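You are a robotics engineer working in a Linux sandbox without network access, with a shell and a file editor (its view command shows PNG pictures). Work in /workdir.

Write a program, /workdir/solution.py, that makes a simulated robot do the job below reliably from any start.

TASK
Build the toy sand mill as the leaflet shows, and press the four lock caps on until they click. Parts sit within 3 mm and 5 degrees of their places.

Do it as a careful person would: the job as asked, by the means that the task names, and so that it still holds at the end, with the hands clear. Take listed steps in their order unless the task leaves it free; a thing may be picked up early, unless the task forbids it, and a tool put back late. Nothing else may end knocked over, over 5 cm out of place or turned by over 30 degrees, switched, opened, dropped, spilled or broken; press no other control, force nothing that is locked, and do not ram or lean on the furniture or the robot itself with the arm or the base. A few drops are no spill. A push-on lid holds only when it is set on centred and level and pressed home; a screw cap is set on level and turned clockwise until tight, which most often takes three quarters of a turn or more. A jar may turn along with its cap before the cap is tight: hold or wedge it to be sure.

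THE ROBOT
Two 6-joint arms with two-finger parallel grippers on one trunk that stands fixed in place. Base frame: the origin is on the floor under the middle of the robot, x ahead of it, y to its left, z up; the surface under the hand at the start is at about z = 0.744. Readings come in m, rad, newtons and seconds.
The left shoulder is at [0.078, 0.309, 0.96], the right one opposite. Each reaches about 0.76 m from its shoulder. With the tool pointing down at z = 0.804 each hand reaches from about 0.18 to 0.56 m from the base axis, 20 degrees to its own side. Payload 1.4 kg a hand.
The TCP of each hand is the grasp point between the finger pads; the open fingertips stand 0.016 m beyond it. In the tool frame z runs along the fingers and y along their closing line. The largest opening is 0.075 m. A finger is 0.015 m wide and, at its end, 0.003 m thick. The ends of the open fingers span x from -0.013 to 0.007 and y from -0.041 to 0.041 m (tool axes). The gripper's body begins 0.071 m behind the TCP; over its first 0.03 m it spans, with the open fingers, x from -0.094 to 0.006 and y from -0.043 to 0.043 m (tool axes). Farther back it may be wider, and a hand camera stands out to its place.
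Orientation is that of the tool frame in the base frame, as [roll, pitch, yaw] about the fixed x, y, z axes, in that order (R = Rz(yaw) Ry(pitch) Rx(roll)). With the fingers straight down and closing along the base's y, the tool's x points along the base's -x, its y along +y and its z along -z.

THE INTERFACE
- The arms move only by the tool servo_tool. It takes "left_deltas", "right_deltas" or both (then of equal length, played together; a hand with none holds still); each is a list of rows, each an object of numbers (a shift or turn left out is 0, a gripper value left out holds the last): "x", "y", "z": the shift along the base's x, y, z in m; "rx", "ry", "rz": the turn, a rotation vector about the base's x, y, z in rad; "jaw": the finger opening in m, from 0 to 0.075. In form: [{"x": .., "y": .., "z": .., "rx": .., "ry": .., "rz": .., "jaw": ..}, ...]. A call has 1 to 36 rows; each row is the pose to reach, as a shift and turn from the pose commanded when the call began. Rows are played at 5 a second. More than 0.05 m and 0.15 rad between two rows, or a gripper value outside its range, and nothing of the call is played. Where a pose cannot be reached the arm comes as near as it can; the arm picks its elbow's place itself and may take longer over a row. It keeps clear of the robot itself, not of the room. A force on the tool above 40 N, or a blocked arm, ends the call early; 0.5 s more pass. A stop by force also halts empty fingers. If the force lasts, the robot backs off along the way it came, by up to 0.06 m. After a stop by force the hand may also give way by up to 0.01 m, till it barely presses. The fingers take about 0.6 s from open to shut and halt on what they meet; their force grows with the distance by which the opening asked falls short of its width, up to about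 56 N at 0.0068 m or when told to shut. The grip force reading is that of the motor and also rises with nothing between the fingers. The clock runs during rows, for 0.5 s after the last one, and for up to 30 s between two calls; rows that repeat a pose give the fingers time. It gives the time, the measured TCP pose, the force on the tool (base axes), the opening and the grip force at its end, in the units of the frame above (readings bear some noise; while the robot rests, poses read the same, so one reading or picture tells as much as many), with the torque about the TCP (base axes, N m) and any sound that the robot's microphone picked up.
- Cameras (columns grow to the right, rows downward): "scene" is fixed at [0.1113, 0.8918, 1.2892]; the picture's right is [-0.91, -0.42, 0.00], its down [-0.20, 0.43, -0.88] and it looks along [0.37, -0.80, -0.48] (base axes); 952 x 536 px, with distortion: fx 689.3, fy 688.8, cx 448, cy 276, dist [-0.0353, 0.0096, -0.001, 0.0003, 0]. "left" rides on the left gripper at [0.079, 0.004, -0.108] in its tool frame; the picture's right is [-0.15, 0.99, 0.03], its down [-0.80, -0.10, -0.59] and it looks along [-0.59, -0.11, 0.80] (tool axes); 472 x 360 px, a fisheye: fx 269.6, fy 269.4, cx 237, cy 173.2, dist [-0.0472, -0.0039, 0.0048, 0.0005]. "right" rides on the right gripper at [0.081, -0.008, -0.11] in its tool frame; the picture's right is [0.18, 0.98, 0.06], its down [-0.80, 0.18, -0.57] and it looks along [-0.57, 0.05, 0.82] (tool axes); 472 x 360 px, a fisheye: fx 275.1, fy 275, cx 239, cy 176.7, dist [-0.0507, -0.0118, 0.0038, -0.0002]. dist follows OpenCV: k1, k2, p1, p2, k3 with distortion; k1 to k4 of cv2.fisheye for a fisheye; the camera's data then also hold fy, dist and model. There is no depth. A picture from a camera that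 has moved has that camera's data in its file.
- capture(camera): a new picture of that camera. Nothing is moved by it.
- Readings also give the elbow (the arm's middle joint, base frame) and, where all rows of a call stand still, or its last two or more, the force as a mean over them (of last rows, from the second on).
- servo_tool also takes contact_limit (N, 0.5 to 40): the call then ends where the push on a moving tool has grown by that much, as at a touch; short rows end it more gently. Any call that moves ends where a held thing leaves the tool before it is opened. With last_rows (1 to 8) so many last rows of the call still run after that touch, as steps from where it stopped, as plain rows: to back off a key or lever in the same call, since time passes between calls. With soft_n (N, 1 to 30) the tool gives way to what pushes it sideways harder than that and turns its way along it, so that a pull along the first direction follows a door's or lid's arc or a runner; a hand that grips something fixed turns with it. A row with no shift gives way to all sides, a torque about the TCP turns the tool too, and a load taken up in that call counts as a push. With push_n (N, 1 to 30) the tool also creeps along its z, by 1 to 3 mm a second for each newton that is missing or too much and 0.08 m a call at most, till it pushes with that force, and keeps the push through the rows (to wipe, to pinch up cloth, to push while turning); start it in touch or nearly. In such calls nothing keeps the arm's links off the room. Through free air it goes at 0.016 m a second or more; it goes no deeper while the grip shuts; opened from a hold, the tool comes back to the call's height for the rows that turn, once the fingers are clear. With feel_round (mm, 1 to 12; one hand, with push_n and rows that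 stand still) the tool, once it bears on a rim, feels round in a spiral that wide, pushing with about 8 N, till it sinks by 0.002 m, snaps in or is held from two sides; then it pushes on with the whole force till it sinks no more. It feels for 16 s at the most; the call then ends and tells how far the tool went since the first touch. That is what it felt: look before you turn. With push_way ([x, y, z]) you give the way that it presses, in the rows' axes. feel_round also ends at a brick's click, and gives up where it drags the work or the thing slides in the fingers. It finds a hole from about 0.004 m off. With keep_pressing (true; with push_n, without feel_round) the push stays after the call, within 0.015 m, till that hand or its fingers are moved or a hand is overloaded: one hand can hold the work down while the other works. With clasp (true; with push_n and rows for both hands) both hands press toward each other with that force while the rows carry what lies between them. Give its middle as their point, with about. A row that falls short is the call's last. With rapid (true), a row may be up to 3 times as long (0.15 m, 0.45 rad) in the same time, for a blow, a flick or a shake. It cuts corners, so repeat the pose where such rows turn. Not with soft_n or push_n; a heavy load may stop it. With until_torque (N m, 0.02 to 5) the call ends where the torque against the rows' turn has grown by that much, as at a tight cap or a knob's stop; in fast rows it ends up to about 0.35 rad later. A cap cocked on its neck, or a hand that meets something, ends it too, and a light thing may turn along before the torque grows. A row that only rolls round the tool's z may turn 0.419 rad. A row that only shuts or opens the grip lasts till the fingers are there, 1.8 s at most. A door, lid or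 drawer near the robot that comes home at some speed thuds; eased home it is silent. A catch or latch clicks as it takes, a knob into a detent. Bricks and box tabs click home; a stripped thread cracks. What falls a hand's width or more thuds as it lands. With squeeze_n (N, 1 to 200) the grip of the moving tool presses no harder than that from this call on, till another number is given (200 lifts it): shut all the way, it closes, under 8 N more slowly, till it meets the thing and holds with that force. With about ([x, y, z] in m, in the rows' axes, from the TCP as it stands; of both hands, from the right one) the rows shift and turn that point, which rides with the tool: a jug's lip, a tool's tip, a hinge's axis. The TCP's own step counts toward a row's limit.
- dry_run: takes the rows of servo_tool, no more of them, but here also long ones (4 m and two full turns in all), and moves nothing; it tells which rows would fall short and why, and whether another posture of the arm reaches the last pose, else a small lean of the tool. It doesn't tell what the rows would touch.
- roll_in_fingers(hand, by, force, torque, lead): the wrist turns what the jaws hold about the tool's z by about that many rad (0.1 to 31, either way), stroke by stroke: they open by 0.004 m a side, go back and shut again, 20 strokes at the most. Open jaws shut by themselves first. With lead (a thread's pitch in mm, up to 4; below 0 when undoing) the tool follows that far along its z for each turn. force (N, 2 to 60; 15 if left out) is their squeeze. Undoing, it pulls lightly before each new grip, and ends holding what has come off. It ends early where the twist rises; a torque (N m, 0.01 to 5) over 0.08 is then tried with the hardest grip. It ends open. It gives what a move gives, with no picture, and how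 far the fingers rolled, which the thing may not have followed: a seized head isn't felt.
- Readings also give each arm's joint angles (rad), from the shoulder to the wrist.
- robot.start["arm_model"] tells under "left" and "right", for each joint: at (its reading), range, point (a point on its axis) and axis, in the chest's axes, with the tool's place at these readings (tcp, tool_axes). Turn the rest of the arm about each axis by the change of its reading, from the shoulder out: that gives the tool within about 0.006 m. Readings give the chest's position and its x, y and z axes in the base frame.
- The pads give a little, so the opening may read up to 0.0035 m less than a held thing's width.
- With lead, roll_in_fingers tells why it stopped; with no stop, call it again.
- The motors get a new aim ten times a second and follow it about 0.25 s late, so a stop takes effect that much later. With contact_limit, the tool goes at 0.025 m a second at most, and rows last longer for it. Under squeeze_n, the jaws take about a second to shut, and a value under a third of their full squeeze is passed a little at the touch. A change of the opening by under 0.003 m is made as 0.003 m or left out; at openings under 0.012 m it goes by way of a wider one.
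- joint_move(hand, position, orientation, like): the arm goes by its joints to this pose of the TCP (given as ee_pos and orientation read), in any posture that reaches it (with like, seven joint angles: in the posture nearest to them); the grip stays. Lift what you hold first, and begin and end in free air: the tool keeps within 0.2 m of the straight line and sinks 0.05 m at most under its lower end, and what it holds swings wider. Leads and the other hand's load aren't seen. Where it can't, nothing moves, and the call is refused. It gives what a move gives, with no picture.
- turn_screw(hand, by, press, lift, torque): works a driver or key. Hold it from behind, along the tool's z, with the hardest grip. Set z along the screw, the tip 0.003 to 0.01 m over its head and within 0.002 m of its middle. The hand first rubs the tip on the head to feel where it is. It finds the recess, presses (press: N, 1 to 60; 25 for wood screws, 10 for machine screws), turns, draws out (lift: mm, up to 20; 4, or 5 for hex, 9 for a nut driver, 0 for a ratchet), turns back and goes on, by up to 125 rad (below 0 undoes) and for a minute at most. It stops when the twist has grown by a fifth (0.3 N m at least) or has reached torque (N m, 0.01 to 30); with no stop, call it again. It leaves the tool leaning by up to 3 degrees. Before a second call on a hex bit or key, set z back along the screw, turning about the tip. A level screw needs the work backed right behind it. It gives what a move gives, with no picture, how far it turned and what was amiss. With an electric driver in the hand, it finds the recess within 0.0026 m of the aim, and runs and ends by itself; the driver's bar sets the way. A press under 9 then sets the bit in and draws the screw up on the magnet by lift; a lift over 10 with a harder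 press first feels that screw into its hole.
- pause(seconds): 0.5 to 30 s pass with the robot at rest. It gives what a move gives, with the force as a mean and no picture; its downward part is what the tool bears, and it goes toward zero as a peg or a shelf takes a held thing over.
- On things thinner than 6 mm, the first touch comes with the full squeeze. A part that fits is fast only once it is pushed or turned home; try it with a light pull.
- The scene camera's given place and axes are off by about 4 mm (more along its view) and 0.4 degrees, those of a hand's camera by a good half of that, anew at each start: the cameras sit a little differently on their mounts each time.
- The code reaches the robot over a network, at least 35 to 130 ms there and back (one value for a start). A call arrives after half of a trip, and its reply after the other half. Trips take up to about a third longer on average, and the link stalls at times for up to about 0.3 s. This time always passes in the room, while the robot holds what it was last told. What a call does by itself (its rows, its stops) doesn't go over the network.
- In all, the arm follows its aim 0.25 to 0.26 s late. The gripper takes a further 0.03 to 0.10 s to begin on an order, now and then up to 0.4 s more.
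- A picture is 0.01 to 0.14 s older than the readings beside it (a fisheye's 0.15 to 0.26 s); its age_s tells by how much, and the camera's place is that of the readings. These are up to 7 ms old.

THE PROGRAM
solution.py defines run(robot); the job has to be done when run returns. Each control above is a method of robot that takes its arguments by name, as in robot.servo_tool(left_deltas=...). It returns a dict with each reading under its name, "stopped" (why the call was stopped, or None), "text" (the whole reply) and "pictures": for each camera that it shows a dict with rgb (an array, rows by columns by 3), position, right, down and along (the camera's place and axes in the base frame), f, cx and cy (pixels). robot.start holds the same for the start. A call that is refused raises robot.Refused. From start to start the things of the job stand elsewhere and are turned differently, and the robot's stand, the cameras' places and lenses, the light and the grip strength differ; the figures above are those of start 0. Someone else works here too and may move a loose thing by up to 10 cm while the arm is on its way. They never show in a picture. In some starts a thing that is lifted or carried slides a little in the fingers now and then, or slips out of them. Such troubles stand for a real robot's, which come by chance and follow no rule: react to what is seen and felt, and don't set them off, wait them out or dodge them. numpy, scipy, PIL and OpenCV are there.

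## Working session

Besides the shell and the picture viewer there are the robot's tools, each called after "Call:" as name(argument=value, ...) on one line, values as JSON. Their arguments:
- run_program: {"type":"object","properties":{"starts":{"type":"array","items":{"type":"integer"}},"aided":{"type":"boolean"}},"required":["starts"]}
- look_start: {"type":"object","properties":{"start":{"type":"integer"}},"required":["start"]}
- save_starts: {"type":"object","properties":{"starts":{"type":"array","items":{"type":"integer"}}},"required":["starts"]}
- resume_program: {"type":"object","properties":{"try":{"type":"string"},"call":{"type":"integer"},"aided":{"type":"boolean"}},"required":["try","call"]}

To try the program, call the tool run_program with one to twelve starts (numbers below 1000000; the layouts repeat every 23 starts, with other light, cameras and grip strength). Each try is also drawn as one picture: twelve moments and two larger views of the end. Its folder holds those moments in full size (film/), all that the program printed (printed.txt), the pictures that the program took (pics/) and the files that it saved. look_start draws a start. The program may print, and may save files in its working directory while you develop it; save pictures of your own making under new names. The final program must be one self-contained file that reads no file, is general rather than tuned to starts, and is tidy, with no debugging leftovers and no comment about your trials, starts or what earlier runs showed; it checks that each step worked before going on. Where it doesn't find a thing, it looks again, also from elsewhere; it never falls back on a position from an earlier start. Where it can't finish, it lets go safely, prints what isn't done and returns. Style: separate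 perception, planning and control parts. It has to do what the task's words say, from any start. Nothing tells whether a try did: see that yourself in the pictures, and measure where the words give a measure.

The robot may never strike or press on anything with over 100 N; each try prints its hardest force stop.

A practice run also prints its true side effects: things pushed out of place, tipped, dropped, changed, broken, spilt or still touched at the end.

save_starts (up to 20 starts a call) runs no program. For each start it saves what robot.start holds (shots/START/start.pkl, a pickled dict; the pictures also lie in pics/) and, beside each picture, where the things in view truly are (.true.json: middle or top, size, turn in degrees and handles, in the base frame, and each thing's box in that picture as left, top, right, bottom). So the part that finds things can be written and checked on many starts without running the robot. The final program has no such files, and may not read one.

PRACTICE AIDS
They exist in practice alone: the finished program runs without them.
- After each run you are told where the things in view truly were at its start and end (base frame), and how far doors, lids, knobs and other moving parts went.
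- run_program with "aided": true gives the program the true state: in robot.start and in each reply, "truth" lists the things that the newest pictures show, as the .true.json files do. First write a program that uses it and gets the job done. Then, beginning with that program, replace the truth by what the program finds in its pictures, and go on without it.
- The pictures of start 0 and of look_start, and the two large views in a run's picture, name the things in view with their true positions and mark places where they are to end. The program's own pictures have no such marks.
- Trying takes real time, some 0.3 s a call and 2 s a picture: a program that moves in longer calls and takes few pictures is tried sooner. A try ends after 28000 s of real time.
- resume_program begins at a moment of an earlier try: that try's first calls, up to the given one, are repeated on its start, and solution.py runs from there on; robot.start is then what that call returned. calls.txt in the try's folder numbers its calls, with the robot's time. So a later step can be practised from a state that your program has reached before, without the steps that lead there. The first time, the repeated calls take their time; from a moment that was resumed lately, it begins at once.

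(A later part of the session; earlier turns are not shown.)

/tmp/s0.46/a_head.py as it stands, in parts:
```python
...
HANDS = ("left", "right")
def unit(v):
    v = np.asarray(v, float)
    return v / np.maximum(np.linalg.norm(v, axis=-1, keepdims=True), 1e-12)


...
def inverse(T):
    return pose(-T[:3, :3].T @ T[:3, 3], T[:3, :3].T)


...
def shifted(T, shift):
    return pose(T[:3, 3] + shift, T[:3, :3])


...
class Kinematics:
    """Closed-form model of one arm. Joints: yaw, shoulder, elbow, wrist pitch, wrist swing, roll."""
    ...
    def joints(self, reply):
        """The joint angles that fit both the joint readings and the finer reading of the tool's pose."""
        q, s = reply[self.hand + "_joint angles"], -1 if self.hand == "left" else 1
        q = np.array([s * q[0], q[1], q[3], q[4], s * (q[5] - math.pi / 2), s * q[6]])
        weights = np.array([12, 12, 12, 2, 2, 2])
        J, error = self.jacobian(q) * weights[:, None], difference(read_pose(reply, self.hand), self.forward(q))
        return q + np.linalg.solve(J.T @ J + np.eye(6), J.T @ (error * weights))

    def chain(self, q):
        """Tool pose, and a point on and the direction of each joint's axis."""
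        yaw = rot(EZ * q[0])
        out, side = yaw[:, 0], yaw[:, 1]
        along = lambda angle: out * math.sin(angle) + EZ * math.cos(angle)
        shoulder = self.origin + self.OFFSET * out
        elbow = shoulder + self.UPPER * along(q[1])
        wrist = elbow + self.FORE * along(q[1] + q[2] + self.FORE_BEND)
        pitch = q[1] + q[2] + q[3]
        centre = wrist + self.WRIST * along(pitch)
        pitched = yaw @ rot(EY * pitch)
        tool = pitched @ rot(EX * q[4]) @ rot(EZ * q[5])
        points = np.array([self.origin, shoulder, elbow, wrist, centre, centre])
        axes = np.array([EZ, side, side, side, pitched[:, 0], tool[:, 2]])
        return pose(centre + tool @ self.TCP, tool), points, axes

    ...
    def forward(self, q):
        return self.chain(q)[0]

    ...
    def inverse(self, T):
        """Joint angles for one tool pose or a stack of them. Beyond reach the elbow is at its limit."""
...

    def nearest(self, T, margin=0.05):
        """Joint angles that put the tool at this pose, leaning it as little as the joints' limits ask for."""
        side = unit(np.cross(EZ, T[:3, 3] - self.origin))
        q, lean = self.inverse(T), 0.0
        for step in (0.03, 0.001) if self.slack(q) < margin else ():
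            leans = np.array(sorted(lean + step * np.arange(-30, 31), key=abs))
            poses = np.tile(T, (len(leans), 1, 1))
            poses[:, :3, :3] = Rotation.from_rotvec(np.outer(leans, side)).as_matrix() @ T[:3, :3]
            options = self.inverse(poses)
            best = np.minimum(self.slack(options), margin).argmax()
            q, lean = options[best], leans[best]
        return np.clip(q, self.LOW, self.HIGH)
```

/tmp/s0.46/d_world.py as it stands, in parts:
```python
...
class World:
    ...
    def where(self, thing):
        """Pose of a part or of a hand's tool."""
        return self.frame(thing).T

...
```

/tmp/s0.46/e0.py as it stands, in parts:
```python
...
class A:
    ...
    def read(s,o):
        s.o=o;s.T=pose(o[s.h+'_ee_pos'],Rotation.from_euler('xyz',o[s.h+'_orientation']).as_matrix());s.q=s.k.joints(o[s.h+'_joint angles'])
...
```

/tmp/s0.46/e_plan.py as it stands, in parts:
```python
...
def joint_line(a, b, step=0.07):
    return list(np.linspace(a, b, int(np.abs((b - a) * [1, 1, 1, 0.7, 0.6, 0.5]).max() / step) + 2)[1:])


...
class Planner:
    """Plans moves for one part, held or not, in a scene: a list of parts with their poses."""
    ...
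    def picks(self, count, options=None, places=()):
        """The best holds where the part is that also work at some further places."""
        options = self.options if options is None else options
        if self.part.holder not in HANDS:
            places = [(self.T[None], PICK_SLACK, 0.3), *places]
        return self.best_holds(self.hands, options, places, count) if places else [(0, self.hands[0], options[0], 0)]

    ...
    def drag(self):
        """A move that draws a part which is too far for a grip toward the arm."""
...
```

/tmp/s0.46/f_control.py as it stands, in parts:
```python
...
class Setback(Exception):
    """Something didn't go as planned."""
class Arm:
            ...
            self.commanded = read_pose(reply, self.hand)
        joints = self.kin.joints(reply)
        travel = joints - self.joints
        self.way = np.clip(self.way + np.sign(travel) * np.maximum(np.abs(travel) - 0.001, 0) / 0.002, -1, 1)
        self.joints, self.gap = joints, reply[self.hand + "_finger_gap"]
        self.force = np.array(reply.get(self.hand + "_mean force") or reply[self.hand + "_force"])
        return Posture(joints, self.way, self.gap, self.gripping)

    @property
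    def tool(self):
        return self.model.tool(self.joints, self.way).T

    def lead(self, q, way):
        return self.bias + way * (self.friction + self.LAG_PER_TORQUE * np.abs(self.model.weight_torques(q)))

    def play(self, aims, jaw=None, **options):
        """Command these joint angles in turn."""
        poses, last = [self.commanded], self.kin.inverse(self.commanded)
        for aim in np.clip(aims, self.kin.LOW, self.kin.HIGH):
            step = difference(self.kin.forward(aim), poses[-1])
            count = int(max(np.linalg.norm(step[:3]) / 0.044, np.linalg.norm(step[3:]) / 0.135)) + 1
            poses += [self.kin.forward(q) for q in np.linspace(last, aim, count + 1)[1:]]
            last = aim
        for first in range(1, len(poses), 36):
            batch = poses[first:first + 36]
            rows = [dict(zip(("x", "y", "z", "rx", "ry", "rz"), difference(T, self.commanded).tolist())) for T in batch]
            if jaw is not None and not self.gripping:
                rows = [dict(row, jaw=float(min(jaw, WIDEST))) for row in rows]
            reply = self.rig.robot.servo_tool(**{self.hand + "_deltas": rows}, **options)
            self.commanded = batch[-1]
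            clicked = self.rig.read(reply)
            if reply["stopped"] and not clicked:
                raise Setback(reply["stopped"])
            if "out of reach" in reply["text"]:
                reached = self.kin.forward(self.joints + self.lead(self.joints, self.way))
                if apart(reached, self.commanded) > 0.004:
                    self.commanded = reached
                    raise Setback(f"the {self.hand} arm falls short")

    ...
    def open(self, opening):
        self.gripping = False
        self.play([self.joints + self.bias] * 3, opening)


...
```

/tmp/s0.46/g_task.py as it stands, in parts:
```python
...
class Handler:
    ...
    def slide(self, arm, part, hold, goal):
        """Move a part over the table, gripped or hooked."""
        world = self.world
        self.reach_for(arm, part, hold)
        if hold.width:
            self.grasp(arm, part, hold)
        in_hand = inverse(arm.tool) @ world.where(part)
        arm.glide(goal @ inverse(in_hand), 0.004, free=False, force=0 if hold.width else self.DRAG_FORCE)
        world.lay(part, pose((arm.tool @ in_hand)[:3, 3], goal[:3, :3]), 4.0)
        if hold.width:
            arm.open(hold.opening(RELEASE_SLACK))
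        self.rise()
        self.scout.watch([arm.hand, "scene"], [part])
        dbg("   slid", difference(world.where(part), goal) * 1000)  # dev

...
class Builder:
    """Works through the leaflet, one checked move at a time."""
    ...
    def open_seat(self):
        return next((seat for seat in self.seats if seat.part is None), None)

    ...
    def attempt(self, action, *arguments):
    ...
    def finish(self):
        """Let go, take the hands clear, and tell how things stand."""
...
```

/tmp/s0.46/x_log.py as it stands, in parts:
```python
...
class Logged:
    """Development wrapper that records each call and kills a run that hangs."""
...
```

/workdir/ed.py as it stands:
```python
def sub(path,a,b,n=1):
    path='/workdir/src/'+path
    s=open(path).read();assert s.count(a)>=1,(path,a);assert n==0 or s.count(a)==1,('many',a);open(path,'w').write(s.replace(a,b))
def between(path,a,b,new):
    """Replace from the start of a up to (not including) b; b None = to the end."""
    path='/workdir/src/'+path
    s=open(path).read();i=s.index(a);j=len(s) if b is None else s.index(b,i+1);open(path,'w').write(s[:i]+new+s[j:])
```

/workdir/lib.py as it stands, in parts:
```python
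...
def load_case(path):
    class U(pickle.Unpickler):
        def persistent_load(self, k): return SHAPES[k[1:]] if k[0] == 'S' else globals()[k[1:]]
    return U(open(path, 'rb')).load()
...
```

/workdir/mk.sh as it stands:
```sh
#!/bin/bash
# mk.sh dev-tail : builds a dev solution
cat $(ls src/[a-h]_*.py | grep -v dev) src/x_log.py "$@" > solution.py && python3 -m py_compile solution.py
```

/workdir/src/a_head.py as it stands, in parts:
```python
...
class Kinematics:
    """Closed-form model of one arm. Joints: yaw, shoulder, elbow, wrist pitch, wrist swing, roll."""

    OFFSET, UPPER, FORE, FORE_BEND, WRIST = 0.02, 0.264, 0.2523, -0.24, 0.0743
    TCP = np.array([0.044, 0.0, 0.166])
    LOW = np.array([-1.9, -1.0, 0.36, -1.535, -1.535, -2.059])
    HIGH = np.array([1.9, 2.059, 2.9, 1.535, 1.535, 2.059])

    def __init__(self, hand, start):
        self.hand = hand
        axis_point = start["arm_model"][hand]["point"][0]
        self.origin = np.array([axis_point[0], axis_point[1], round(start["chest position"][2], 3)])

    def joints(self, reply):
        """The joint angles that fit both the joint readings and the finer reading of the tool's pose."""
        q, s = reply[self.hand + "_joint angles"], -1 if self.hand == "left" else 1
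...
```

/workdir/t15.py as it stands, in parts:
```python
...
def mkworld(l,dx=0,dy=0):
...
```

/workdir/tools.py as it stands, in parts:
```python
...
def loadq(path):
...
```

```bash
cd /workdir && cat > t111.py <<'E'
from t15 import *
np.set_printoptions(precision=1,suppress=True,linewidth=200)
samples=[]
for d in sorted(glob.glob('runs/02[34]*')+glob.glob('runs/033*')):
    ck=sorted(glob.glob(d+'/ck/*.pkl'),key=lambda f:int(f.split('/')[-1][:-4]))
    if len(ck)<4: continue
    w=load_case(ck[3]).world
    for h in HANDS:
        a=w.arms[h];samples.append((d[5:],h,w.x[a.terms].copy(),w.x[a.shift].copy()))
W={l:mkworld(l)[0] for l in (11,17,16)}
def far(w,kind): return max((p for p in w.parts if p.kind==kind),key=lambda p:min(np.linalg.norm((w.where(p)[:3,3]-w.arms[h].kin.origin)[:2]) for h in HANDS))
for n,h,t,s in samples:
    out=[]
    for L in (0.36,0.45):
        Kinematics.LOW[2]=L
        for l,k in ((11,'short'),(17,'cap'),(16,'deck')):
            w=W[l];a=w.arms['right'];w.x[a.terms]=t;w.x[a.shift]=s
            p=far(w,k);P=Planner(w,p,[(w.base,w.where(w.base))]);P.hands=['right']
            pk=P.picks(1);dr=P.drag() if not pk else None
            out.append('%5.1f'%pk[0][0] if pk else '~%4.1f'%dr.cost if dr else ' NONE')
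    print(n,h[0],s*1000,t[:6]*1000,' '.join(out),flush=True)
E
timeout 550 python3 t111.py
```

```text
023_start143 l [6.8 5.7 0.2] [  9.2   9.1   3.3  30.8  29.1 -62.6]   7.7 ~11.1 ~10.0   7.8 ~11.1 ~10.1
023_start143 r [-10.2   2.4  -1.9] [  3.   -6.2  -1.4 -39.9   1.9  33.1]   8.5 ~11.3 ~10.1   9.6 ~11.9 ~10.3
023_start144 l [10.  -4.  -6.3] [ -7.5   6.7   3.8  33.5 -33.5   0.5]   7.7 ~11.1 ~10.0   7.8 ~11.1 ~10.1
023_start144 r [ 1.5 -3.4 -4.4] [ -2.2   8.    3.6 -17.6 -25.1 -46.7]   7.7 ~11.1 ~10.0   7.8 ~11.1 ~10.1
023_start145 l [ 8.1  6.8 -2.3] [12.   6.7  3.5 33.1 50.  14.4]   7.7 ~11.1 ~10.0   7.8 ~11.1 ~10.1
023_start145 r [-1.2  6.2 -0.7] [  3.7   4.2   1.6 -10.1   4.5  -6.9]   7.7 ~11.1 ~10.0   7.9 ~11.1 ~10.1
023_start146 l [12.5 -7.4 -4.2] [ -4.5   5.6   7.2  45.3 -23.7  62. ]   7.7 ~11.1 ~10.0   7.8 ~11.1 ~10.1
023_start146 r [ 9.1 -0.2 -3. ] [ 5.9  0.1  5.2 41.9 20.4 -1.6]   7.7 ~11.1 ~10.0   7.8 ~11.1 ~10.1
023_start147 l [-6.9 -2.5 -0.3] [  6.2  11.4   2.1 -35.   10.   16.7]   8.0 ~11.2 ~10.1   8.8 ~11.6 ~10.2
023_start147 r [-4.  -4.6 -0. ] [ -5.4  -7.1   0.8 -22.  -28.9  24.2]   7.8 ~11.1 ~10.1   8.3 ~11.4 ~10.1
023_start148 l [ 2.7  5.2 -1.1] [   4.2    7.7   -1.3   12.7    8.5 -100.5]   7.7 ~11.1 ~10.0   7.8 ~11.1 ~10.1
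023_start148 r [ 4.   4.4 -0.8] [ 9.3 -2.4  1.9 12.4 37.  -7.7]   7.7 ~11.1 ~10.0   7.8 ~11.1 ~10.1
023_start149 l [14.1 -8.2 -0.5] [ -1.    6.2   3.9  41.8 -11.6  69.2]   7.7 ~11.1 ~10.0   7.8 ~11.1 ~10.1
023_start149 r [19.7  3.2 -0.9] [ 21.7   4.5   9.2  50.6  56.  -60. ]   7.7 ~11.1 ~10.0   7.8 ~11.1 ~10.1
023_start150 l [-2.4 -1.5 -0. ] [-12.    4.1   0.   -4.2 -32.7 -37.3]   7.7 ~11.1 ~10.1   8.0 ~11.2 ~10.1
023_start150 r [-6.8 -1.2  0.9] [ -2.1  -2.7   0.4 -24.6 -14.5  -8.5]   8.0 ~11.2 ~10.1   8.7 ~11.6 ~10.1
023_start151 l [ 2.4 -3.6 -2.1] [-15.4  14.5   4.7  -3.3 -44.1  19.6]   7.7 ~11.1 ~10.0   7.8 ~11.1 ~10.1
023_start151 r [-0.9 -3.2 -1.1] [ -2.4  -0.1   0.8 -16.  -20.2 -15.7]   7.7 ~11.1 ~10.0   7.9 ~11.2 ~10.1
023_start152 l [ 2.1  2.3 -4. ] [ 8.  12.5  1.2 13.2 26.3 -5.3]   7.7 ~11.1 ~10.0   7.8 ~11.1 ~10.1
023_start152 r [ 8.5  3.7 -7.4] [  1.6  -1.9   5.6  35.   -2.9 -26.6]   7.7 ~11.1 ~10.0   7.8 ~11.1 ~10.1
023_start153 l [-13.9   8.8   3.4] [  5.4   9.9   6.  -68.   35.1 -19.2]  NONE ~11.6 ~10.2  NONE ~12.1 ~10.6
023_start153 r [-5.4 -0.3 -1.4] [  2.5  -3.7  -1.5 -24.6 -23.4  -9.8]   7.8 ~11.1 ~10.1   8.4 ~11.4 ~10.1
023_start154 l [31.8  7.4 -0.9] [-15.5  11.8   6.6 111.1   1.3  -6.4]   7.7 ~11.1 ~10.0   7.8 ~11.1 ~10.1
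023_start154 r [-9.6 -1.1  2.2] [ -3.2   3.2  -0.4 -61.3 -19.  -58.8]   8.5 ~11.4 ~10.1   9.6 ~11.9 ~10.3
024_start150 l [-2.8 -1.6  0.3] [-12.    3.5  -0.7  -4.1 -32.9 -36. ]   7.7 ~11.1 ~10.1   8.1 ~11.2 ~10.1
024_start150 r [-6.8 -1.   1. ] [ -1.8  -2.1   0.  -23.8 -14.4  -7.8]   8.0 ~11.2 ~10.1   8.7 ~11.6 ~10.1
024_start155 l [17.   4.8 -4.4] [ 12.4   5.8   0.8  59.4  60.4 -13.3]   7.7 ~11.1 ~10.0   7.8 ~11.1 ~10.1
024_start155 r [-0.7 -2.2 -3.4] [-10.7  -7.   -2.1  -4.4 -24.   -6.1]   7.7 ~11.1 ~10.0   7.9 ~11.2 ~10.1
024_start156 l [11.1 -3.2 -0.5] [ -6.8   2.9   5.9  33.5 -13.6 -24.2]   7.7 ~11.1 ~10.0   7.8 ~11.1 ~10.1
024_start156 r [-2.6 -5.1 -1. ] [-11.8  -1.3  -0.  -10.8 -48.9  -2.1]   7.7 ~11.1 ~10.1   8.1 ~11.3 ~10.1
024_start157 l [-2.5 -2.1 -2.6] [ -1.4   4.7   2.4 -23.6  -6.8  22.9]   7.7 ~11.1 ~10.1   8.0 ~11.2 ~10.1
024_start157 r [-7.7 -0.8 -4.5] [ -0.8   1.4  -0.  -44.6  -7.5  16.7]   8.1 ~11.2 ~10.1   8.8 ~11.6 ~10.2
024_start158 l [-5.7 -2.8  0.2] [ -2.8   9.2   1.3 -17.3 -13.2  20.9]   7.9 ~11.2 ~10.1   8.5 ~11.5 ~10.1
024_start158 r [ 3.3 -2.6  0.3] [ -4.1   1.3   7.8   9.8 -15.4  46.3]   7.7 ~11.1 ~10.0   7.8 ~11.1 ~10.1
024_start159 l [ 2.6  0.9 -2.1] [-0.3 11.1 -3.3  4.9  0.  11.2]   7.7 ~11.1 ~10.0   7.8 ~11.1 ~10.1
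024_start159 r [-0.4  2.3 -1.3] [ -0.2   3.   -0.1 -10.7  -7.9 -80.8]   7.7 ~11.1 ~10.0   7.8 ~11.1 ~10.1
024_start160 l [-1.7  2.9  1.9] [ -2.5   6.1   8.6  -5.3 -12.9 -31.8]   7.7 ~11.1 ~10.1   8.0 ~11.2 ~10.1
024_start160 r [21.4  7.3 -4.1] [ 6.7  1.8  7.3 94.  26.8 11.9]   7.7 ~11.1 ~10.0   7.8 ~11.1 ~10.1
024_start161 l [15.9 -1.6 -2.7] [-16.2  10.2   5.4  60.3 -41.6  -8.9]   7.7 ~11.1 ~10.0   7.8 ~11.1 ~10.1
024_start161 r [-1.5 -0.2 -1.7] [ 2.  -3.1  1.2 -8.4 -7.9  3.9]   7.7 ~11.1 ~10.0   7.9 ~11.2 ~10.1
024_start162 l [12.  -3.  -2.2] [-3.2 13.   7.4 43.9  0.8 33.1]   7.7 ~11.1 ~10.0   7.8 ~11.1 ~10.1
024_start162 r [-5.3 -2.6 -1.2] [ -8.9  -0.2   0.4 -14.7 -31.9  -6.4]   7.9 ~11.1 ~10.1   8.4 ~11.4 ~10.1
024_start163 l [11.9 -4.4 -2.9] [ 4.6  2.3  0.1 50.  15.  74.7]   7.7 ~11.1 ~10.0   7.8 ~11.1 ~10.1
024_start163 r [15.2 -1.2 -2.1] [  1.2   0.7   5.5  55.3  -8.4 -13. ]   7.7 ~11.1 ~10.0   7.8 ~11.1 ~10.1
024_start164 l [18.2  0.5 -2.6] [  6.6  10.8   4.2  67.   25.8 -38.8]   7.7 ~11.1 ~10.0   7.8 ~11.1 ~10.1
024_start164 r [-1.3  0.  -4.7] [ 13.7  -5.1   1.4 -15.7  34.6 -25.9]   7.7 ~11.1 ~10.0   7.9 ~11.2 ~10.1
024_start165 l [-4.7  4.4 -2.1] [-1.6  1.7  2.  -6.5 16.4  3.4]   7.8 ~11.1 ~10.1   8.2 ~11.3 ~10.1
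024_start165 r [21.6  7.9 -4.6] [ -9.5   8.5  10.3 102.2  -2.4 -53.4]   7.7 ~11.1 ~10.0   7.8 ~11.1 ~10.1
033_start1002 l [ 1.1 -5.8 -4.1] [-11.1  10.2   8.2  -1.7 -43.3  19.5]   7.7 ~11.1 ~10.0   7.8 ~11.1 ~10.1
033_start1002 r [ 1.1 -4.3 -2. ] [ -0.3  -0.6   1.3 -13.3 -23.3 -14.7]   7.7 ~11.1 ~10.0   7.8 ~11.1 ~10.1
033_start1030 l [13.7 -3.7 -3.7] [ -7.2   0.5   6.9  35.9 -12.6 -26.2]   7.7 ~11.1 ~10.0   7.8 ~11.1 ~10.1
033_start1030 r [ 1.1 -4.3 -4.1] [-11.5  -2.    2.7 -10.5 -50.4  -4.7]   7.7 ~11.1 ~10.0   7.8 ~11.1 ~10.1
033_start1036 l [13.5 -4.5 -3.2] [-0.1 15.6  4.2 45.5  2.3 33.5]   7.7 ~11.1 ~10.0   7.8 ~11.1 ~10.1
033_start1036 r [-2.5 -4.2 -3.6] [ -6.5  -3.3  -0.4 -14.8 -27.    0.1]   7.7 ~11.1 ~10.1   8.0 ~11.2 ~10.1
033_start1048 l [ 1.4 -2.8 -0.4] [-11.4  13.6   6.7  -4.4 -45.7  16.4]   7.7 ~11.1 ~10.0   7.8 ~11.1 ~10.1
033_start1048 r [-0.6 -1.6  1.6] [ -2.5   5.3   1.6 -19.  -22.9 -19.2]   7.7 ~11.1 ~10.0   7.9 ~11.2 ~10.1
033_start1057 l [-5.3  1.6 -0.8] [  0.7   4.7   8.8  -5.7 -11.5 -32.3]   7.9 ~11.1 ~10.1   8.4 ~11.4 ~10.1
033_start1057 r [19.9  6.8 -4. ] [ 8.8  3.5 14.2 85.1 30.1 11.7]   7.7 ~11.1 ~10.0   7.8 ~11.1 ~10.1
033_start1083 l [12.7  0.9 -1.8] [-0.  -1.3  1.1 45.1 10.9 73.6]   7.7 ~11.1 ~10.0   7.8 ~11.1 ~10.1
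033_start1083 r [13.2  2.1 -0.1] [ -1.2   5.2   3.8  51.7  -5.1 -13.1]   7.7 ~11.1 ~10.0   7.8 ~11.1 ~10.1
033_start1088 l [13.2  3.1 -3.9] [14.4  5.9  4.2 30.  48.6 15.1]   7.7 ~11.1 ~10.0   7.8 ~11.1 ~10.1
033_start1088 r [ 3.6  1.9 -4.4] [ 2.5  0.1  1.2 -7.7  1.  -6.2]   7.7 ~11.1 ~10.0   7.8 ~11.1 ~10.1
033_start1097 l [34.5  8.6 -2.3] [-18.5   9.    7.8 111.4   2.3  -6.5]   7.7 ~11.1 ~10.0   7.8 ~11.1 ~10.1
033_start1097 r [-9.6  0.8  2.3] [ -7.2   2.4   4.4 -66.5 -20.4 -60.8]   8.5 ~11.4 ~10.1   9.6 ~11.9 ~10.3
033_start1098 l [17.3  4.7 -4. ] [ 15.9   5.7   0.2  59.7  60.2 -13.3]   7.7 ~11.1 ~10.0   7.8 ~11.1 ~10.1
033_start1098 r [ 2.1 -1.8 -1.7] [ -8.1  -3.7  -2.1  -3.5 -26.2 -10.1]   7.7 ~11.1 ~10.0   7.8 ~11.1 ~10.1
033_start1134 l [ 8.7  4.6 -1.7] [14.7  9.4  0.9 32.6 48.  15.3]   7.7 ~11.1 ~10.0   7.8 ~11.1 ~10.1
033_start1134 r [ 0.3  3.5 -1.9] [ 3.   0.2  0.2 -8.4  2.8 -6.6]   7.7 ~11.1 ~10.0   7.8 ~11.1 ~10.1
033_start1147 l [-3.2 -3.8  2.8] [ -5.5  10.4   1.7 -19.9 -11.6  20.9]   7.8 ~11.1 ~10.1   8.2 ~11.3 ~10.1
033_start1147 r [ 3.9 -4.3  1.2] [ -7.9  -0.6   3.   16.9 -19.2  45.4]   7.7 ~11.1 ~10.0   7.8 ~11.1 ~10.1
033_start163 l [11.6 -5.2 -1.7] [ 2.9  4.1  2.6 46.7 12.3 73.9]   7.7 ~11.1 ~10.0   7.8 ~11.1 ~10.1
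033_start163 r [15.6 -0.3 -2.5] [ -0.8  -1.2   5.4  56.2  -9.4 -16.2]   7.7 ~11.1 ~10.0   7.8 ~11.1 ~10.1
```

```bash
cd /workdir && grep -n "\.play(" src/[a-h]_*.py | grep -v "part.play\|\.play()" ; python3 - <<'E'
from ed import *
sub('a_head.py','''    LOW = np.array([-1.9, -1.0, 0.36, -1.535, -1.535, -2.059])
    HIGH = np.array([1.9, 2.059, 2.9, 1.535, 1.535, 2.059])
''','''    LOW = np.array([-1.9, -1.0, 0.45, -1.535, -1.535, -2.059])
    HIGH = np.array([1.9, 2.059, 2.9, 1.535, 1.535, 2.059])
    # The elbow bends, and shoulder and wrist make up for it, so that a stretched arm's tool hardly moves.
    FOLD = np.array([0, -0.49, 1, -0.51, 0, 0])
''')
sub('a_head.py','''    def nearest(self, T, margin=0.05):''','''    def limited(self, q):
        return np.clip(q + max(self.LOW[2] - q[2], 0) * self.FOLD, self.LOW, self.HIGH)

    def nearest(self, T, margin=0.05):''')
sub('a_head.py','''        return np.clip(q, self.LOW, self.HIGH)
''','''        return self.limited(q)
''')
sub('f_control.py','''    def play(self, aims, jaw=None, **options):
        """Command these joint angles in turn."""
        poses, last = [self.commanded], self.kin.inverse(self.commanded)
        for aim in np.clip(aims, self.kin.LOW, self.kin.HIGH):
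''','''    @property
    def overstretched(self):
        """Whether the elbow has come to straight or beyond, from where it would bend the wrong way."""
        return self.joints[2] + self.kin.FORE_BEND < 0.03

    def play(self, aims, jaw=None):
        """Go to these joint angles in turn, as far as the joints' limits allow."""
        self.send([self.kin.limited(aim) for aim in aims], jaw)
        if self.overstretched:
            raise Setback(f"the {self.hand} arm is overstretched")

    def unlock(self):
        """Raise the straight arm and nod the hand, which draws the elbow back to its proper side."""
        straight = self.joints - (self.joints[2] + self.kin.FORE_BEND) * self.kin.FOLD
        raised = np.r_[straight[0], 0.9, straight[2], 0.3, straight[4:]]
        nod = [raised + [0, 0, 0, 0.13 * i, 0, 0] + 0.1 * max(i - 3, 0) * self.kin.FOLD for i in range(9)]
        self.send(joint_line(straight, raised) + [raised] * 3 + nod)

    def send(self, aims, jaw=None):
        """Command the tool poses of these joint angles in turn."""
        poses, last = [self.commanded], self.kin.inverse(self.commanded)
        for aim in aims:
''')
sub('f_control.py','''rows}, **options)''','''rows})''')
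sub('g_task.py','''        world = self.world
        for part in [part for part in world.parts if part.holder in HANDS]:
            arm = self.rig.arms[part.holder]
''','''        world = self.world
        for arm in self.rig.arms.values():
            if arm.overstretched:
                self.low_arm = None
                arm.unlock()
        for part in [part for part in world.parts if part.holder in HANDS]:
            arm = self.rig.arms[part.holder]
''')
E
diff -r bak/src_034 src | grep -v "^Only"; cat src/x_run.py src/x_log.py
```

```text
src/f_control.py:77:        self.play(aims[:-1] + [aims[-1] + self.stuck * (self.stuck * way > 0)] * 2, jaw)
src/f_control.py:144:        self.play([q + twist + self.lead(q, 0.7 * np.tanh(twist / 0.01)) for twist in twists])
src/f_control.py:147:        self.play([self.joints + self.bias] * 5, 0.0)
src/f_control.py:152:        self.play([self.joints + self.bias] * 3, opening)
diff -r bak/src_034/a_head.py src/a_head.py
99c99
<     LOW = np.array([-1.9, -1.0, 0.36, -1.535, -1.535, -2.059])
---
>     LOW = np.array([-1.9, -1.0, 0.45, -1.535, -1.535, -2.059])
100a101,102
>     # The elbow bends, and shoulder and wrist make up for it, so that a stretched arm's tool hardly moves.
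>     FOLD = np.array([0, -0.49, 1, -0.51, 0, 0])
165a168,170
>     def limited(self, q):
>         return np.clip(q + max(self.LOW[2] - q[2], 0) * self.FOLD, self.LOW, self.HIGH)
> 
177c182
<         return np.clip(q, self.LOW, self.HIGH)
---
>         return self.limited(q)
diff -r bak/src_034/f_control.py src/f_control.py
44,45c44,63
<     def play(self, aims, jaw=None, **options):
<         """Command these joint angles in turn."""
---
>     @property
>     def overstretched(self):
>         """Whether the elbow has come to straight or beyond, from where it would bend the wrong way."""
>         return self.joints[2] + self.kin.FORE_BEND < 0.03
> 
>     def play(self, aims, jaw=None):
>         """Go to these joint angles in turn, as far as the joints' limits allow."""
>         self.send([self.kin.limited(aim) for aim in aims], jaw)
>         if self.overstretched:
>             raise Setback(f"the {self.hand} arm is overstretched")
> 
>     def unlock(self):
>         """Raise the straight arm and nod the hand, which draws the elbow back to its proper side."""
>         straight = self.joints - (self.joints[2] + self.kin.FORE_BEND) * self.kin.FOLD
>         raised = np.r_[straight[0], 0.9, straight[2], 0.3, straight[4:]]
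>         nod = [raised + [0, 0, 0, 0.13 * i, 0, 0] + 0.1 * max(i - 3, 0) * self.kin.FOLD for i in range(9)]
>         self.send(joint_line(straight, raised) + [raised] * 3 + nod)
> 
>     def send(self, aims, jaw=None):
>         """Command the tool poses of these joint angles in turn."""
47c65
<         for aim in np.clip(aims, self.kin.LOW, self.kin.HIGH):
---
>         for aim in aims:
57c75
<             reply = self.rig.robot.servo_tool(**{self.hand + "_deltas": rows}, **options)
---
>             reply = self.rig.robot.servo_tool(**{self.hand + "_deltas": rows})
diff -r bak/src_034/g_task.py src/g_task.py
348a349,352
>         for arm in self.rig.arms.values():
>             if arm.overstretched:
>                 self.low_arm = None
>                 arm.unlock()
def run(robot):
    global DBG
    DBG = open('dbg.txt', 'w')
    robot = Logged(robot)
    try:
        if robot.start['time'] > 0:
            path = open('/workdir/resume.txt').read().strip()
            b = load_checkpoint(path); b.rig.robot = robot; robot.n += int(os.path.basename(path)[:-4]); b.rig.read(robot.start)
        else:
            b = Builder(robot)
        b.build(); b.finish()
    except Exception:
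        import traceback; dbg(traceback.format_exc()); print('crash')
    dbg('END wall %.0f cpu %.0f' % (time.time() - robot.t0, time.process_time()))

import pickle, time, os, sys, threading, faulthandler
class Logged:
    """Development wrapper that records each call and kills a run that hangs."""
    LIMIT = 3000
    def __init__(self, robot):
        self.r = robot; self.start = robot.start; self.Refused = robot.Refused
        self.f = open('log.pkl', 'wb'); self.n = 0; self.t0 = self.last = time.time()
        self.put('start', {}, robot.start)
        threading.Thread(target=self.dog, daemon=True).start()
    def dog(self):
        while time.time() - self.last < 300 and time.time() - self.t0 < self.LIMIT + 120: time.sleep(2)
        print('WATCHDOG', flush=True); faulthandler.dump_traceback(open('hang.txt', 'w')); os._exit(3)
    def put(self, name, kw, out):
        o = dict(out); o['pictures'] = {c: dict(p, rgb=cv2.imencode('.png', p['rgb'])[1]) for c, p in (out.get('pictures') or {}).items()}
        pickle.dump((name, kw, o), self.f); self.f.flush(); self.n += 1
    def __getattr__(self, name):
        fn = getattr(self.r, name)
        def call(**kw):
            if time.time() - self.t0 > self.LIMIT: raise SystemError('time limit of the dev run')
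            t = time.time(); out = fn(**kw); out['wall'] = time.time() - t; self.last = time.time()
            self.put(name, kw, out); self.out = out
            odd = [l for l in out['text'].split('\n') if not l.startswith(('left_', 'right_', 'chest ', 'time:', 'left joints allow', 'right joints allow', 'taken', 'stops so far'))]
            if odd and name != 'capture' and 'DBG' in globals(): dbg('      !!', self.n - 1, odd)
            return out
        return call
```

```bash
cd /workdir && python3 - <<'E'
from ed import *
sub('f_control.py','''        self.play([self.joints + self.bias] * 5, 0.0)
        self.gripping = True
''','''        try:
            self.play([self.joints + self.bias] * 5, 0.0)
        finally:
            self.gripping = True
''')
E
cat > src/x_sync.py <<'E'
def run(robot):
    global DBG
    DBG = sys.stdout
    robot=Logged(robot)
    robot.start=dict(robot.start,pictures={c:robot.capture(camera=c)['pictures'][c] for c in ('scene','left','right')})
    b=Builder(robot);arm=b.rig.arms['right']
    print(arm.joints*1000,arm.overstretched)
    b.attempt(b.handler.recover,b.open_seat())
    print(arm.joints*1000,arm.overstretched,arm.tool[:3,3]*1000,robot.out['time'])
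    b.finish()
    print(arm.joints*1000,arm.overstretched,arm.tool[:3,3]*1000,robot.out['time'])
E
./mk.sh src/x_dbg.py src/x_sync.py
```

```text
(no output)
```

Call:
resume_program(try="035_start178", call=395)

```text
start 178: the program ran to its end; ended at 765 s after 7 calls; force stops 0; side effects: none; picture: runs/047_start178/film.png
truly, at the start (base frame, m): mill base middle [0.476, 0.057, 0.761], turned -162.0 degrees; short side frame middle [0.65, 0.143, 0.782], turned -3.0 degrees; short side frame middle [0.632, 0.206, 0.782], turned 12.0 degrees; big paddle wheel middle [0.476, -0.134, 0.782], turned 117.0 degrees; tall side frame middle [0.441, 0.264, 0.796], turned -118.0 degrees; tall side frame middle [0.623, 0.317, 0.796], turned -48.0 degrees; small paddle wheel middle [0.544, 0.447, 0.773], turned -26.0 degrees; top deck middle [0.666, 0.009, 0.759], turned -43.0 degrees; sand hopper middle [0.649, -0.235, 0.775], turned 5.0 degrees; hopper sieve middle [0.4, -0.371, 0.76], turned -68.0 degrees; lock cap middle [0.371, -0.245, 0.756], turned 31.0 degrees; lock cap middle [0.456, -0.229, 0.756], turned 177.0 degrees; lock cap middle [0.529, -0.391, 0.756], turned 65.0 degrees; lock cap middle [0.759, -0.116, 0.756], turned 163.0 degrees
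truly, at the end (base frame, m): mill base middle [0.475, 0.057, 0.761], turned -162.0 degrees; short side frame middle [0.485, 0.025, 0.793], turned 19.0 degrees; short side frame middle [0.464, 0.089, 0.793], turned 19.0 degrees; big paddle wheel middle [0.475, 0.057, 0.8], turned -162.0 degrees; tall side frame middle [0.464, 0.089, 0.862], turned -161.0 degrees; tall side frame middle [0.485, 0.025, 0.862], turned -161.0 degrees; small paddle wheel middle [0.475, 0.058, 0.865], turned 19.0 degrees; top deck middle [0.475, 0.057, 0.905], turned 19.0 degrees; sand hopper middle [0.649, -0.235, 0.775], turned 5.0 degrees; hopper sieve middle [0.4, -0.371, 0.76], turned -68.0 degrees; lock cap middle [0.5, 0.102, 0.909], turned 113.0 degrees; lock cap middle [0.521, 0.037, 0.909], turned -172.0 degrees; lock cap middle [0.449, 0.013, 0.909], turned 46.0 degrees
[ 272.8 1637.4   83.9  630.8   81.1   54.3] True
[ 267.6  990.5   52.6 1360.6   70.6   50.4] True [ 594.2 -163.4 1072.8] 750.5
Not fitted: short side frame, short side frame, big paddle wheel, tall side frame, tall side frame, small paddle wheel, top deck, lock cap, lock cap, lock cap, lock cap, sand hopper, hopper sieve
NOT DONE ['short side frame', 'short side frame', 'big paddle wheel', 'tall side frame', 'tall side frame', 'small paddle wheel', 'top deck', 'lock cap', 'lock cap', 'lock cap', 'lock cap', 'sand hopper', 'hopper sieve'] []
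[-1778.2  -443.4  1804.6  1399.2   -12.2    20. ] False [  25.3 -479.2 1068.7] 765.0
```

```bash
cd /workdir && cat > src/x_sync.py <<'E'
def run(robot):
    global DBG
    DBG = open('dbg.txt','w')
    robot=Logged(robot)
    robot.start=dict(robot.start,pictures={c:robot.capture(camera=c)['pictures'][c] for c in ('scene','left','right')})
    b=Builder(robot);arm=b.rig.arms['right'];kin=arm.kin;F=kin.FOLD;W=np.eye(6)[3]
    def jm(q):
        T=kin.forward(q);s=1
        b.rig.read(robot.joint_move(hand='right',position=T[:3,3].tolist(),orientation=Rotation.from_matrix(T[:3,:3]).as_euler('xyz').tolist()));arm.commanded=T
    def send(a):
        try: arm.send(a)
        except Setback as e: print('[%s]'%str(e)[-12:],end='')
    jm(kin.limited(arm.joints-[0,.1,0,0,0,0]))
    def flip():
        for k in range(4):
            if arm.joints[2]<.15: break
            q=np.array([.27,1.0,.24,1.2,0,0])
            send([q]*3+[q-W*.13*i+F*.05*max(i-8,0) for i in range(13)])
        send([np.array([.27,1.4,.48,.5,0,0])]*3)
        return arm.joints[2]
    def unlock(p0,n,k,off):
        straight=arm.joints-(arm.joints[2]-.24)*F
        raised=np.r_[straight[0],.9,straight[2],p0,straight[4:]]
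        _,P,_=kin.chain(raised);d=unit(P[3]-P[1])*off
        arm.commanded=shifted(arm.commanded,-d)
        send(joint_line(straight,raised)+[raised]*3+[raised+W*.13*i+.1*max(i-k,0)*F for i in range(n)])
        arm.commanded=shifted(arm.commanded,d)
        return arm.joints[2]
    for var in ((.3,9,3),(-.3,13,8)):
        for off in (-.003,-.0015,0,0,.0015):
            print(var,off,'%.2f'%flip(),'%.2f'%unlock(*var,off))
            jm(kin.limited(arm.joints))
E
./mk.sh src/x_dbg.py src/x_sync.py
```

```text
(no output)
```

Call:
resume_program(try="035_start178", call=395)

```text
start 178: the program ran to its end; ended at 855 s after 39 calls; force stops 0; side effects: none; picture: runs/048_start178/film.png
truly, at the start (base frame, m): mill base middle [0.476, 0.057, 0.761], turned -162.0 degrees; short side frame middle [0.65, 0.143, 0.782], turned -3.0 degrees; short side frame middle [0.632, 0.206, 0.782], turned 12.0 degrees; big paddle wheel middle [0.476, -0.134, 0.782], turned 117.0 degrees; tall side frame middle [0.441, 0.264, 0.796], turned -118.0 degrees; tall side frame middle [0.623, 0.317, 0.796], turned -48.0 degrees; small paddle wheel middle [0.544, 0.447, 0.773], turned -26.0 degrees; top deck middle [0.666, 0.009, 0.759], turned -43.0 degrees; sand hopper middle [0.649, -0.235, 0.775], turned 5.0 degrees; hopper sieve middle [0.4, -0.371, 0.76], turned -68.0 degrees; lock cap middle [0.371, -0.245, 0.756], turned 31.0 degrees; lock cap middle [0.456, -0.229, 0.756], turned 177.0 degrees; lock cap middle [0.529, -0.391, 0.756], turned 65.0 degrees; lock cap middle [0.759, -0.116, 0.756], turned 163.0 degrees
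truly, at the end (base frame, m): mill base middle [0.475, 0.057, 0.761], turned -162.0 degrees; short side frame middle [0.485, 0.025, 0.793], turned 19.0 degrees; short side frame middle [0.464, 0.089, 0.793], turned 19.0 degrees; big paddle wheel middle [0.475, 0.057, 0.8], turned -162.0 degrees; tall side frame middle [0.464, 0.089, 0.862], turned -161.0 degrees; tall side frame middle [0.485, 0.025, 0.862], turned -161.0 degrees; small paddle wheel middle [0.475, 0.058, 0.865], turned 19.0 degrees; top deck middle [0.475, 0.057, 0.905], turned 19.0 degrees; sand hopper middle [0.649, -0.235, 0.775], turned 5.0 degrees; hopper sieve middle [0.4, -0.371, 0.76], turned -68.0 degrees; lock cap middle [0.5, 0.102, 0.909], turned 113.0 degrees; lock cap middle [0.521, 0.037, 0.909], turned -172.0 degrees; lock cap middle [0.449, 0.013, 0.909], turned 46.0 degrees; leaflet middle [0.874, 0.016, 0.881], turned -82.0 degrees
(0.3, 9, 3) -0.003 0.09 0.06
(0.3, 9, 3) -0.0015 0.10 0.78
(0.3, 9, 3) 0 0.08 0.71
(0.3, 9, 3) 0 0.11 0.06
[ falls short][ falls short](0.3, 9, 3) 0.0015 0.09 0.15
(-0.3, 13, 8) -0.003 0.09 0.06
(-0.3, 13, 8) -0.0015 0.19 0.06
(-0.3, 13, 8) 0 0.08 0.63
[ falls short][ falls short](-0.3, 13, 8) 0 0.07 0.20
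[ falls short](-0.3, 13, 8) 0.0015 0.09 0.17
```

```bash
cd /workdir && cut -c1-250 runs/048_start178/dbg.txt; cat > t112.py <<'E'
from lib import *
np.set_printoptions(precision=2,suppress=True,linewidth=200)
for i,(n,kw,o) in enumerate(loadq(sys.argv[1]+'/log.pkl')):
    if 'right_joint angles' in o: print(i,n,len(kw.get('right_deltas',[])),o['time'],np.array(o['right_joint angles'])[[1,3,4]])
E
python3 t112.py runs/048_start178
```

```text
      !! 21 ['right hand out of reach, approached as far as the arm can: row 6 (row 6: joint 3 at its end (1 is at the shoulder); short by 0.021 m and 0.017 rad)']
      !! 22 ['right hand out of reach, approached as far as the arm can: row 3 (row 3: the arm is stretched; short by 0.021 m and 0.035 rad)']
      !! 34 ['right hand out of reach, approached as far as the arm can: row 1 (row 1: joint 3 at its end (1 is at the shoulder); short by 0.023 m and 0.052 rad)']
      !! 35 ['right hand out of reach, approached as far as the arm can: row 2 (row 2: the arm is stretched; short by 0.024 m and 0.035 rad)']
      !! 38 ['right hand out of reach, approached as far as the arm can: row 10 (row 10: the arm is stretched; short by 0.013 m and 0.017 rad)']
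0 start 0 743.2 [1.64 0.08 0.63]
4 joint_move 0 744.5 [1.61 0.08 0.64]
5 servo_tool 4 745.8 [1.61 0.09 0.71]
6 servo_tool 31 752.6 [1.04 0.06 1.45]
7 joint_move 0 753.7 [1.04 0.06 1.47]
8 servo_tool 9 756.0 [1.6  0.1  0.74]
9 servo_tool 29 762.4 [0.66 0.78 1.02]
10 joint_move 0 763.2 [0.66 0.79 1.03]
11 servo_tool 17 767.1 [ 0.94  0.41 -0.41]
12 servo_tool 27 773.1 [ 1.05  0.21 -0.28]
13 servo_tool 27 779.3 [ 1.06  0.09 -0.25]
14 servo_tool 16 783.0 [1.59 0.08 0.72]
15 servo_tool 30 789.6 [0.7  0.71 1.06]
16 joint_move 0 790.4 [0.7  0.7  1.07]
17 servo_tool 16 794.1 [ 1.08  0.06 -0.2 ]
18 servo_tool 16 797.9 [1.56 0.12 0.67]
19 servo_tool 30 804.4 [1.02 0.06 1.44]
20 joint_move 0 805.4 [1.01 0.06 1.46]
21 servo_tool 9 807.2 [1.46 0.09 0.9 ]
22 servo_tool 27 808.4 [1.37 0.15 0.78]
23 joint_move 0 809.4 [1.4  0.08 0.82]
24 servo_tool 5 810.9 [1.61 0.09 0.74]
25 servo_tool 35 818.5 [1.03 0.06 1.35]
26 joint_move 0 819.4 [1.03 0.06 1.38]
27 servo_tool 9 821.8 [1.53 0.19 0.67]
28 servo_tool 36 829.5 [0.99 0.06 1.36]
29 joint_move 0 830.5 [0.98 0.07 1.38]
30 servo_tool 10 833.0 [1.61 0.08 0.77]
31 servo_tool 35 840.8 [0.73 0.63 1.03]
32 joint_move 0 841.6 [0.74 0.63 1.03]
33 servo_tool 16 845.4 [ 1.09  0.06 -0.2 ]
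34 servo_tool 16 846.1 [ 1.09  0.07 -0.23]
35 servo_tool 19 847.1 [ 1.    0.2  -0.28]
36 joint_move 0 848.0 [ 1.05  0.06 -0.24]
37 servo_tool 16 851.8 [1.6  0.09 0.71]
38 servo_tool 36 854.5 [1.29 0.17 0.24]
39 joint_move 0 855.4 [1.32 0.08 0.27]
```

```bash
cd /workdir && python3 - <<'E'
s=open('src/x_sync.py').read()
a=s.index("    def flip")
s=s[:a]+'''    for e in (.24,.24,.36,.24):
        q=np.array([.27,.9,.24,.2,0,0])+F*(e-.24)
        send(joint_line(kin.inverse(arm.commanded),q)+[q]*3)
        out=[arm.joints[2]]
        for i in list(range(1,9))+[8,8]+list(range(7,-1,-1)):
            send([q+W*.13*i]);out.append(arm.joints[2])
        print(e,' '.join('%.2f'%x for x in out))
        out=[]
        for k in range(2):
            send([q+W*.13*i for i in range(1,9)]);out.append(arm.joints[2])
            send([q+W*.13*i for i in range(7,-1,-1)]);out.append(arm.joints[2])
        print(e,'fast',' '.join('%.2f'%x for x in out))
'''
open('src/x_sync.py','w').write(s)
E
./mk.sh src/x_dbg.py src/x_sync.py
```

```text
(no output)
```

Call:
resume_program(try="035_start178", call=395)

```text
start 178: the program ran to its end; ended at 847 s after 96 calls; force stops 0; side effects: none; picture: runs/049_start178/film.png
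truly, at the start (base frame, m): mill base middle [0.476, 0.057, 0.761], turned -162.0 degrees; short side frame middle [0.65, 0.143, 0.782], turned -3.0 degrees; short side frame middle [0.632, 0.206, 0.782], turned 12.0 degrees; big paddle wheel middle [0.476, -0.134, 0.782], turned 117.0 degrees; tall side frame middle [0.441, 0.264, 0.796], turned -118.0 degrees; tall side frame middle [0.623, 0.317, 0.796], turned -48.0 degrees; small paddle wheel middle [0.544, 0.447, 0.773], turned -26.0 degrees; top deck middle [0.666, 0.009, 0.759], turned -43.0 degrees; sand hopper middle [0.649, -0.235, 0.775], turned 5.0 degrees; hopper sieve middle [0.4, -0.371, 0.76], turned -68.0 degrees; lock cap middle [0.371, -0.245, 0.756], turned 31.0 degrees; lock cap middle [0.456, -0.229, 0.756], turned 177.0 degrees; lock cap middle [0.529, -0.391, 0.756], turned 65.0 degrees; lock cap middle [0.759, -0.116, 0.756], turned 163.0 degrees
truly, at the end (base frame, m): mill base middle [0.475, 0.057, 0.761], turned -162.0 degrees; short side frame middle [0.485, 0.025, 0.793], turned 19.0 degrees; short side frame middle [0.464, 0.089, 0.793], turned 19.0 degrees; big paddle wheel middle [0.475, 0.057, 0.8], turned -162.0 degrees; tall side frame middle [0.464, 0.089, 0.862], turned -161.0 degrees; tall side frame middle [0.485, 0.025, 0.862], turned -161.0 degrees; small paddle wheel middle [0.475, 0.058, 0.865], turned 19.0 degrees; top deck middle [0.475, 0.057, 0.905], turned 19.0 degrees; sand hopper middle [0.649, -0.235, 0.775], turned 5.0 degrees; hopper sieve middle [0.4, -0.371, 0.76], turned -68.0 degrees; lock cap middle [0.5, 0.102, 0.909], turned 113.0 degrees; lock cap middle [0.521, 0.037, 0.909], turned -172.0 degrees; lock cap middle [0.449, 0.013, 0.909],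 turned 46.0 degrees
0.24 0.12 0.12 0.18 0.20 0.23 0.34 0.32 0.38 0.36 0.31 0.31 0.34 0.27 0.22 0.19 0.12 0.14 0.15 0.07
0.24 fast 0.19 0.17 0.31 0.18
0.24 0.20 0.32 0.31 0.35 0.34 0.28 0.33 0.37 0.34 0.33 0.33 0.29 0.26 0.19 0.16 0.17 0.13 0.18 0.20
0.24 fast 0.31 0.14 0.40 0.27
0.36 0.39 0.44 0.43 0.42 0.32 0.37 0.43 0.42 0.37 0.33 0.33 0.40 0.39 0.41 0.39 0.31 0.32 0.28 0.09
0.36 fast 0.34 0.15 0.36 0.17
0.24 0.15 0.37 0.30 0.36 0.36 0.34 0.36 0.45 0.34 0.34 0.34 0.35 0.35 0.33 0.31 0.33 0.34 0.30 0.26
[ falls short]0.24 fast 0.33 0.30 0.06 0.06
```

```bash
cd /workdir && python3 - <<'E'
from ed import *
between('f_control.py','    def play(self, aims, jaw=None):','        poses, last = [self.commanded]','''    def play(self, aims, jaw=None):
        """Command these joint angles in turn."""
''')
E
sed -n 40,75p src/f_control.py; cat ed.py
```

```text
    def lead(self, q, way):
        return self.bias + way * (self.friction + self.LAG_PER_TORQUE * np.abs(self.model.weight_torques(q)))

    @property
    def overstretched(self):
        """Whether the elbow has come to straight or beyond, from where it would bend the wrong way."""
        return self.joints[2] + self.kin.FORE_BEND < 0.03

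    def play(self, aims, jaw=None):
        """Command these joint angles in turn."""
        poses, last = [self.commanded], self.kin.inverse(self.commanded)
        for aim in aims:
            step = difference(self.kin.forward(aim), poses[-1])
            count = int(max(np.linalg.norm(step[:3]) / 0.044, np.linalg.norm(step[3:]) / 0.135)) + 1
            poses += [self.kin.forward(q) for q in np.linspace(last, aim, count + 1)[1:]]
            last = aim
        for first in range(1, len(poses), 36):
            batch = poses[first:first + 36]
            rows = [dict(zip(("x", "y", "z", "rx", "ry", "rz"), difference(T, self.commanded).tolist())) for T in batch]
            if jaw is not None and not self.gripping:
                rows = [dict(row, jaw=float(min(jaw, WIDEST))) for row in rows]
            reply = self.rig.robot.servo_tool(**{self.hand + "_deltas": rows})
            self.commanded = batch[-1]
            clicked = self.rig.read(reply)
            if reply["stopped"] and not clicked:
                raise Setback(reply["stopped"])
            if "out of reach" in reply["text"]:
                reached = self.kin.forward(self.joints + self.lead(self.joints, self.way))
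                if apart(reached, self.commanded) > 0.004:
                    self.commanded = reached
                    raise Setback(f"the {self.hand} arm falls short")

    def follow(self, path, jaw=None, free=True):
        """Take the joints along these angles. A move through free air teaches the friction."""
        aims, way, turned_at, last = [], np.zeros(6), self.joints, self.joints
def sub(path,a,b,n=1):
    path='/workdir/src/'+path
    s=open(path).read();assert s.count(a)>=1,(path,a);assert n==0 or s.count(a)==1,('many',a);open(path,'w').write(s.replace(a,b))
def between(path,a,b,new):
    """Replace from the start of a up to (not including) b; b None = to the end."""
    path='/workdir/src/'+path
    s=open(path).read();i=s.index(a);j=len(s) if b is None else s.index(b,i+1);open(path,'w').write(s[:i]+new+s[j:])
```

```bash
cd /workdir && python3 - <<'E'
from ed import *
sub('f_control.py','        for aim in aims:\n','        for aim in map(self.kin.limited, aims):\n')
sub('f_control.py','''                    raise Setback(f"the {self.hand} arm falls short")
''','''                    raise Setback(f"the {self.hand} arm falls short")
            if self.overstretched:
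                raise Setback(f"the {self.hand} arm is overstretched")

    def jump(self, q):
        """Go through free air to the pose of these joint angles, whatever was commanded before."""
        T = self.kin.forward(q)
        reply = self.rig.robot.joint_move(hand=self.hand, position=T[:3, 3].tolist(), like=self.kin.readings(q),
                                          orientation=Rotation.from_matrix(T[:3, :3]).as_euler("xyz").tolist())
        self.commanded = T
        self.rig.read(reply)

    def unlock(self):
        """Raise the straight arm and lower its hand in steps, till that has drawn the elbow to its proper side."""
        for pitch in np.arange(0.1, 1.5, 0.12):
            q = np.r_[self.joints[0], 0.9, 0.02 - self.kin.FORE_BEND, pitch, self.joints[4:]]
            self.jump(q)
            if self.joints[2] > q[2] + 0.07:
                return self.jump(q + 0.6 * self.kin.FOLD)
        raise Setback(f"the {self.hand} elbow doesn't bend")
''')
sub('a_head.py','''    def chain(self, q):''','''    def readings(self, q):
        """These joint angles as the robot counts them."""
        s = -1 if self.hand == "left" else 1
        return np.array([s * q[0], q[1], 0, q[2], q[3], s * q[4] + math.pi / 2, s * q[5]]).tolist()

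    def chain(self, q):''')
s=open('src/x_sync.py').read()
a=s.index("    def jm")
s=s[:a]+'''    def unlock(arm):
        n=robot.n;e=arm.joints[2];b.attempt(arm.unlock);print(arm.hand,'%.2f -> %.2f'%(e,arm.joints[2]),robot.n-n,arm.tool[:3,3]*1000)
    unlock(arm)
    for hand in HANDS[::-1]:
      arm=b.rig.arms[hand]
      for k in range(6):
        y=(.3-.15*k)*(1 if hand=='right' else -1)
        for j in range(5):
            arm.jump(np.array([y,.9,.3,1.2,0.1*k,0]));arm.jump(np.array([y,.9,.26,.1,0.1*k,0]))
            if arm.joints[2]<.2:break
        arm.jump(np.array([y,1.2,.45+.05*k,.4,0.1*k,0]))
        unlock(arm)
'''
open('src/x_sync.py','w').write(s)
E
./mk.sh src/x_dbg.py src/x_sync.py
```

```text
(no output)
```

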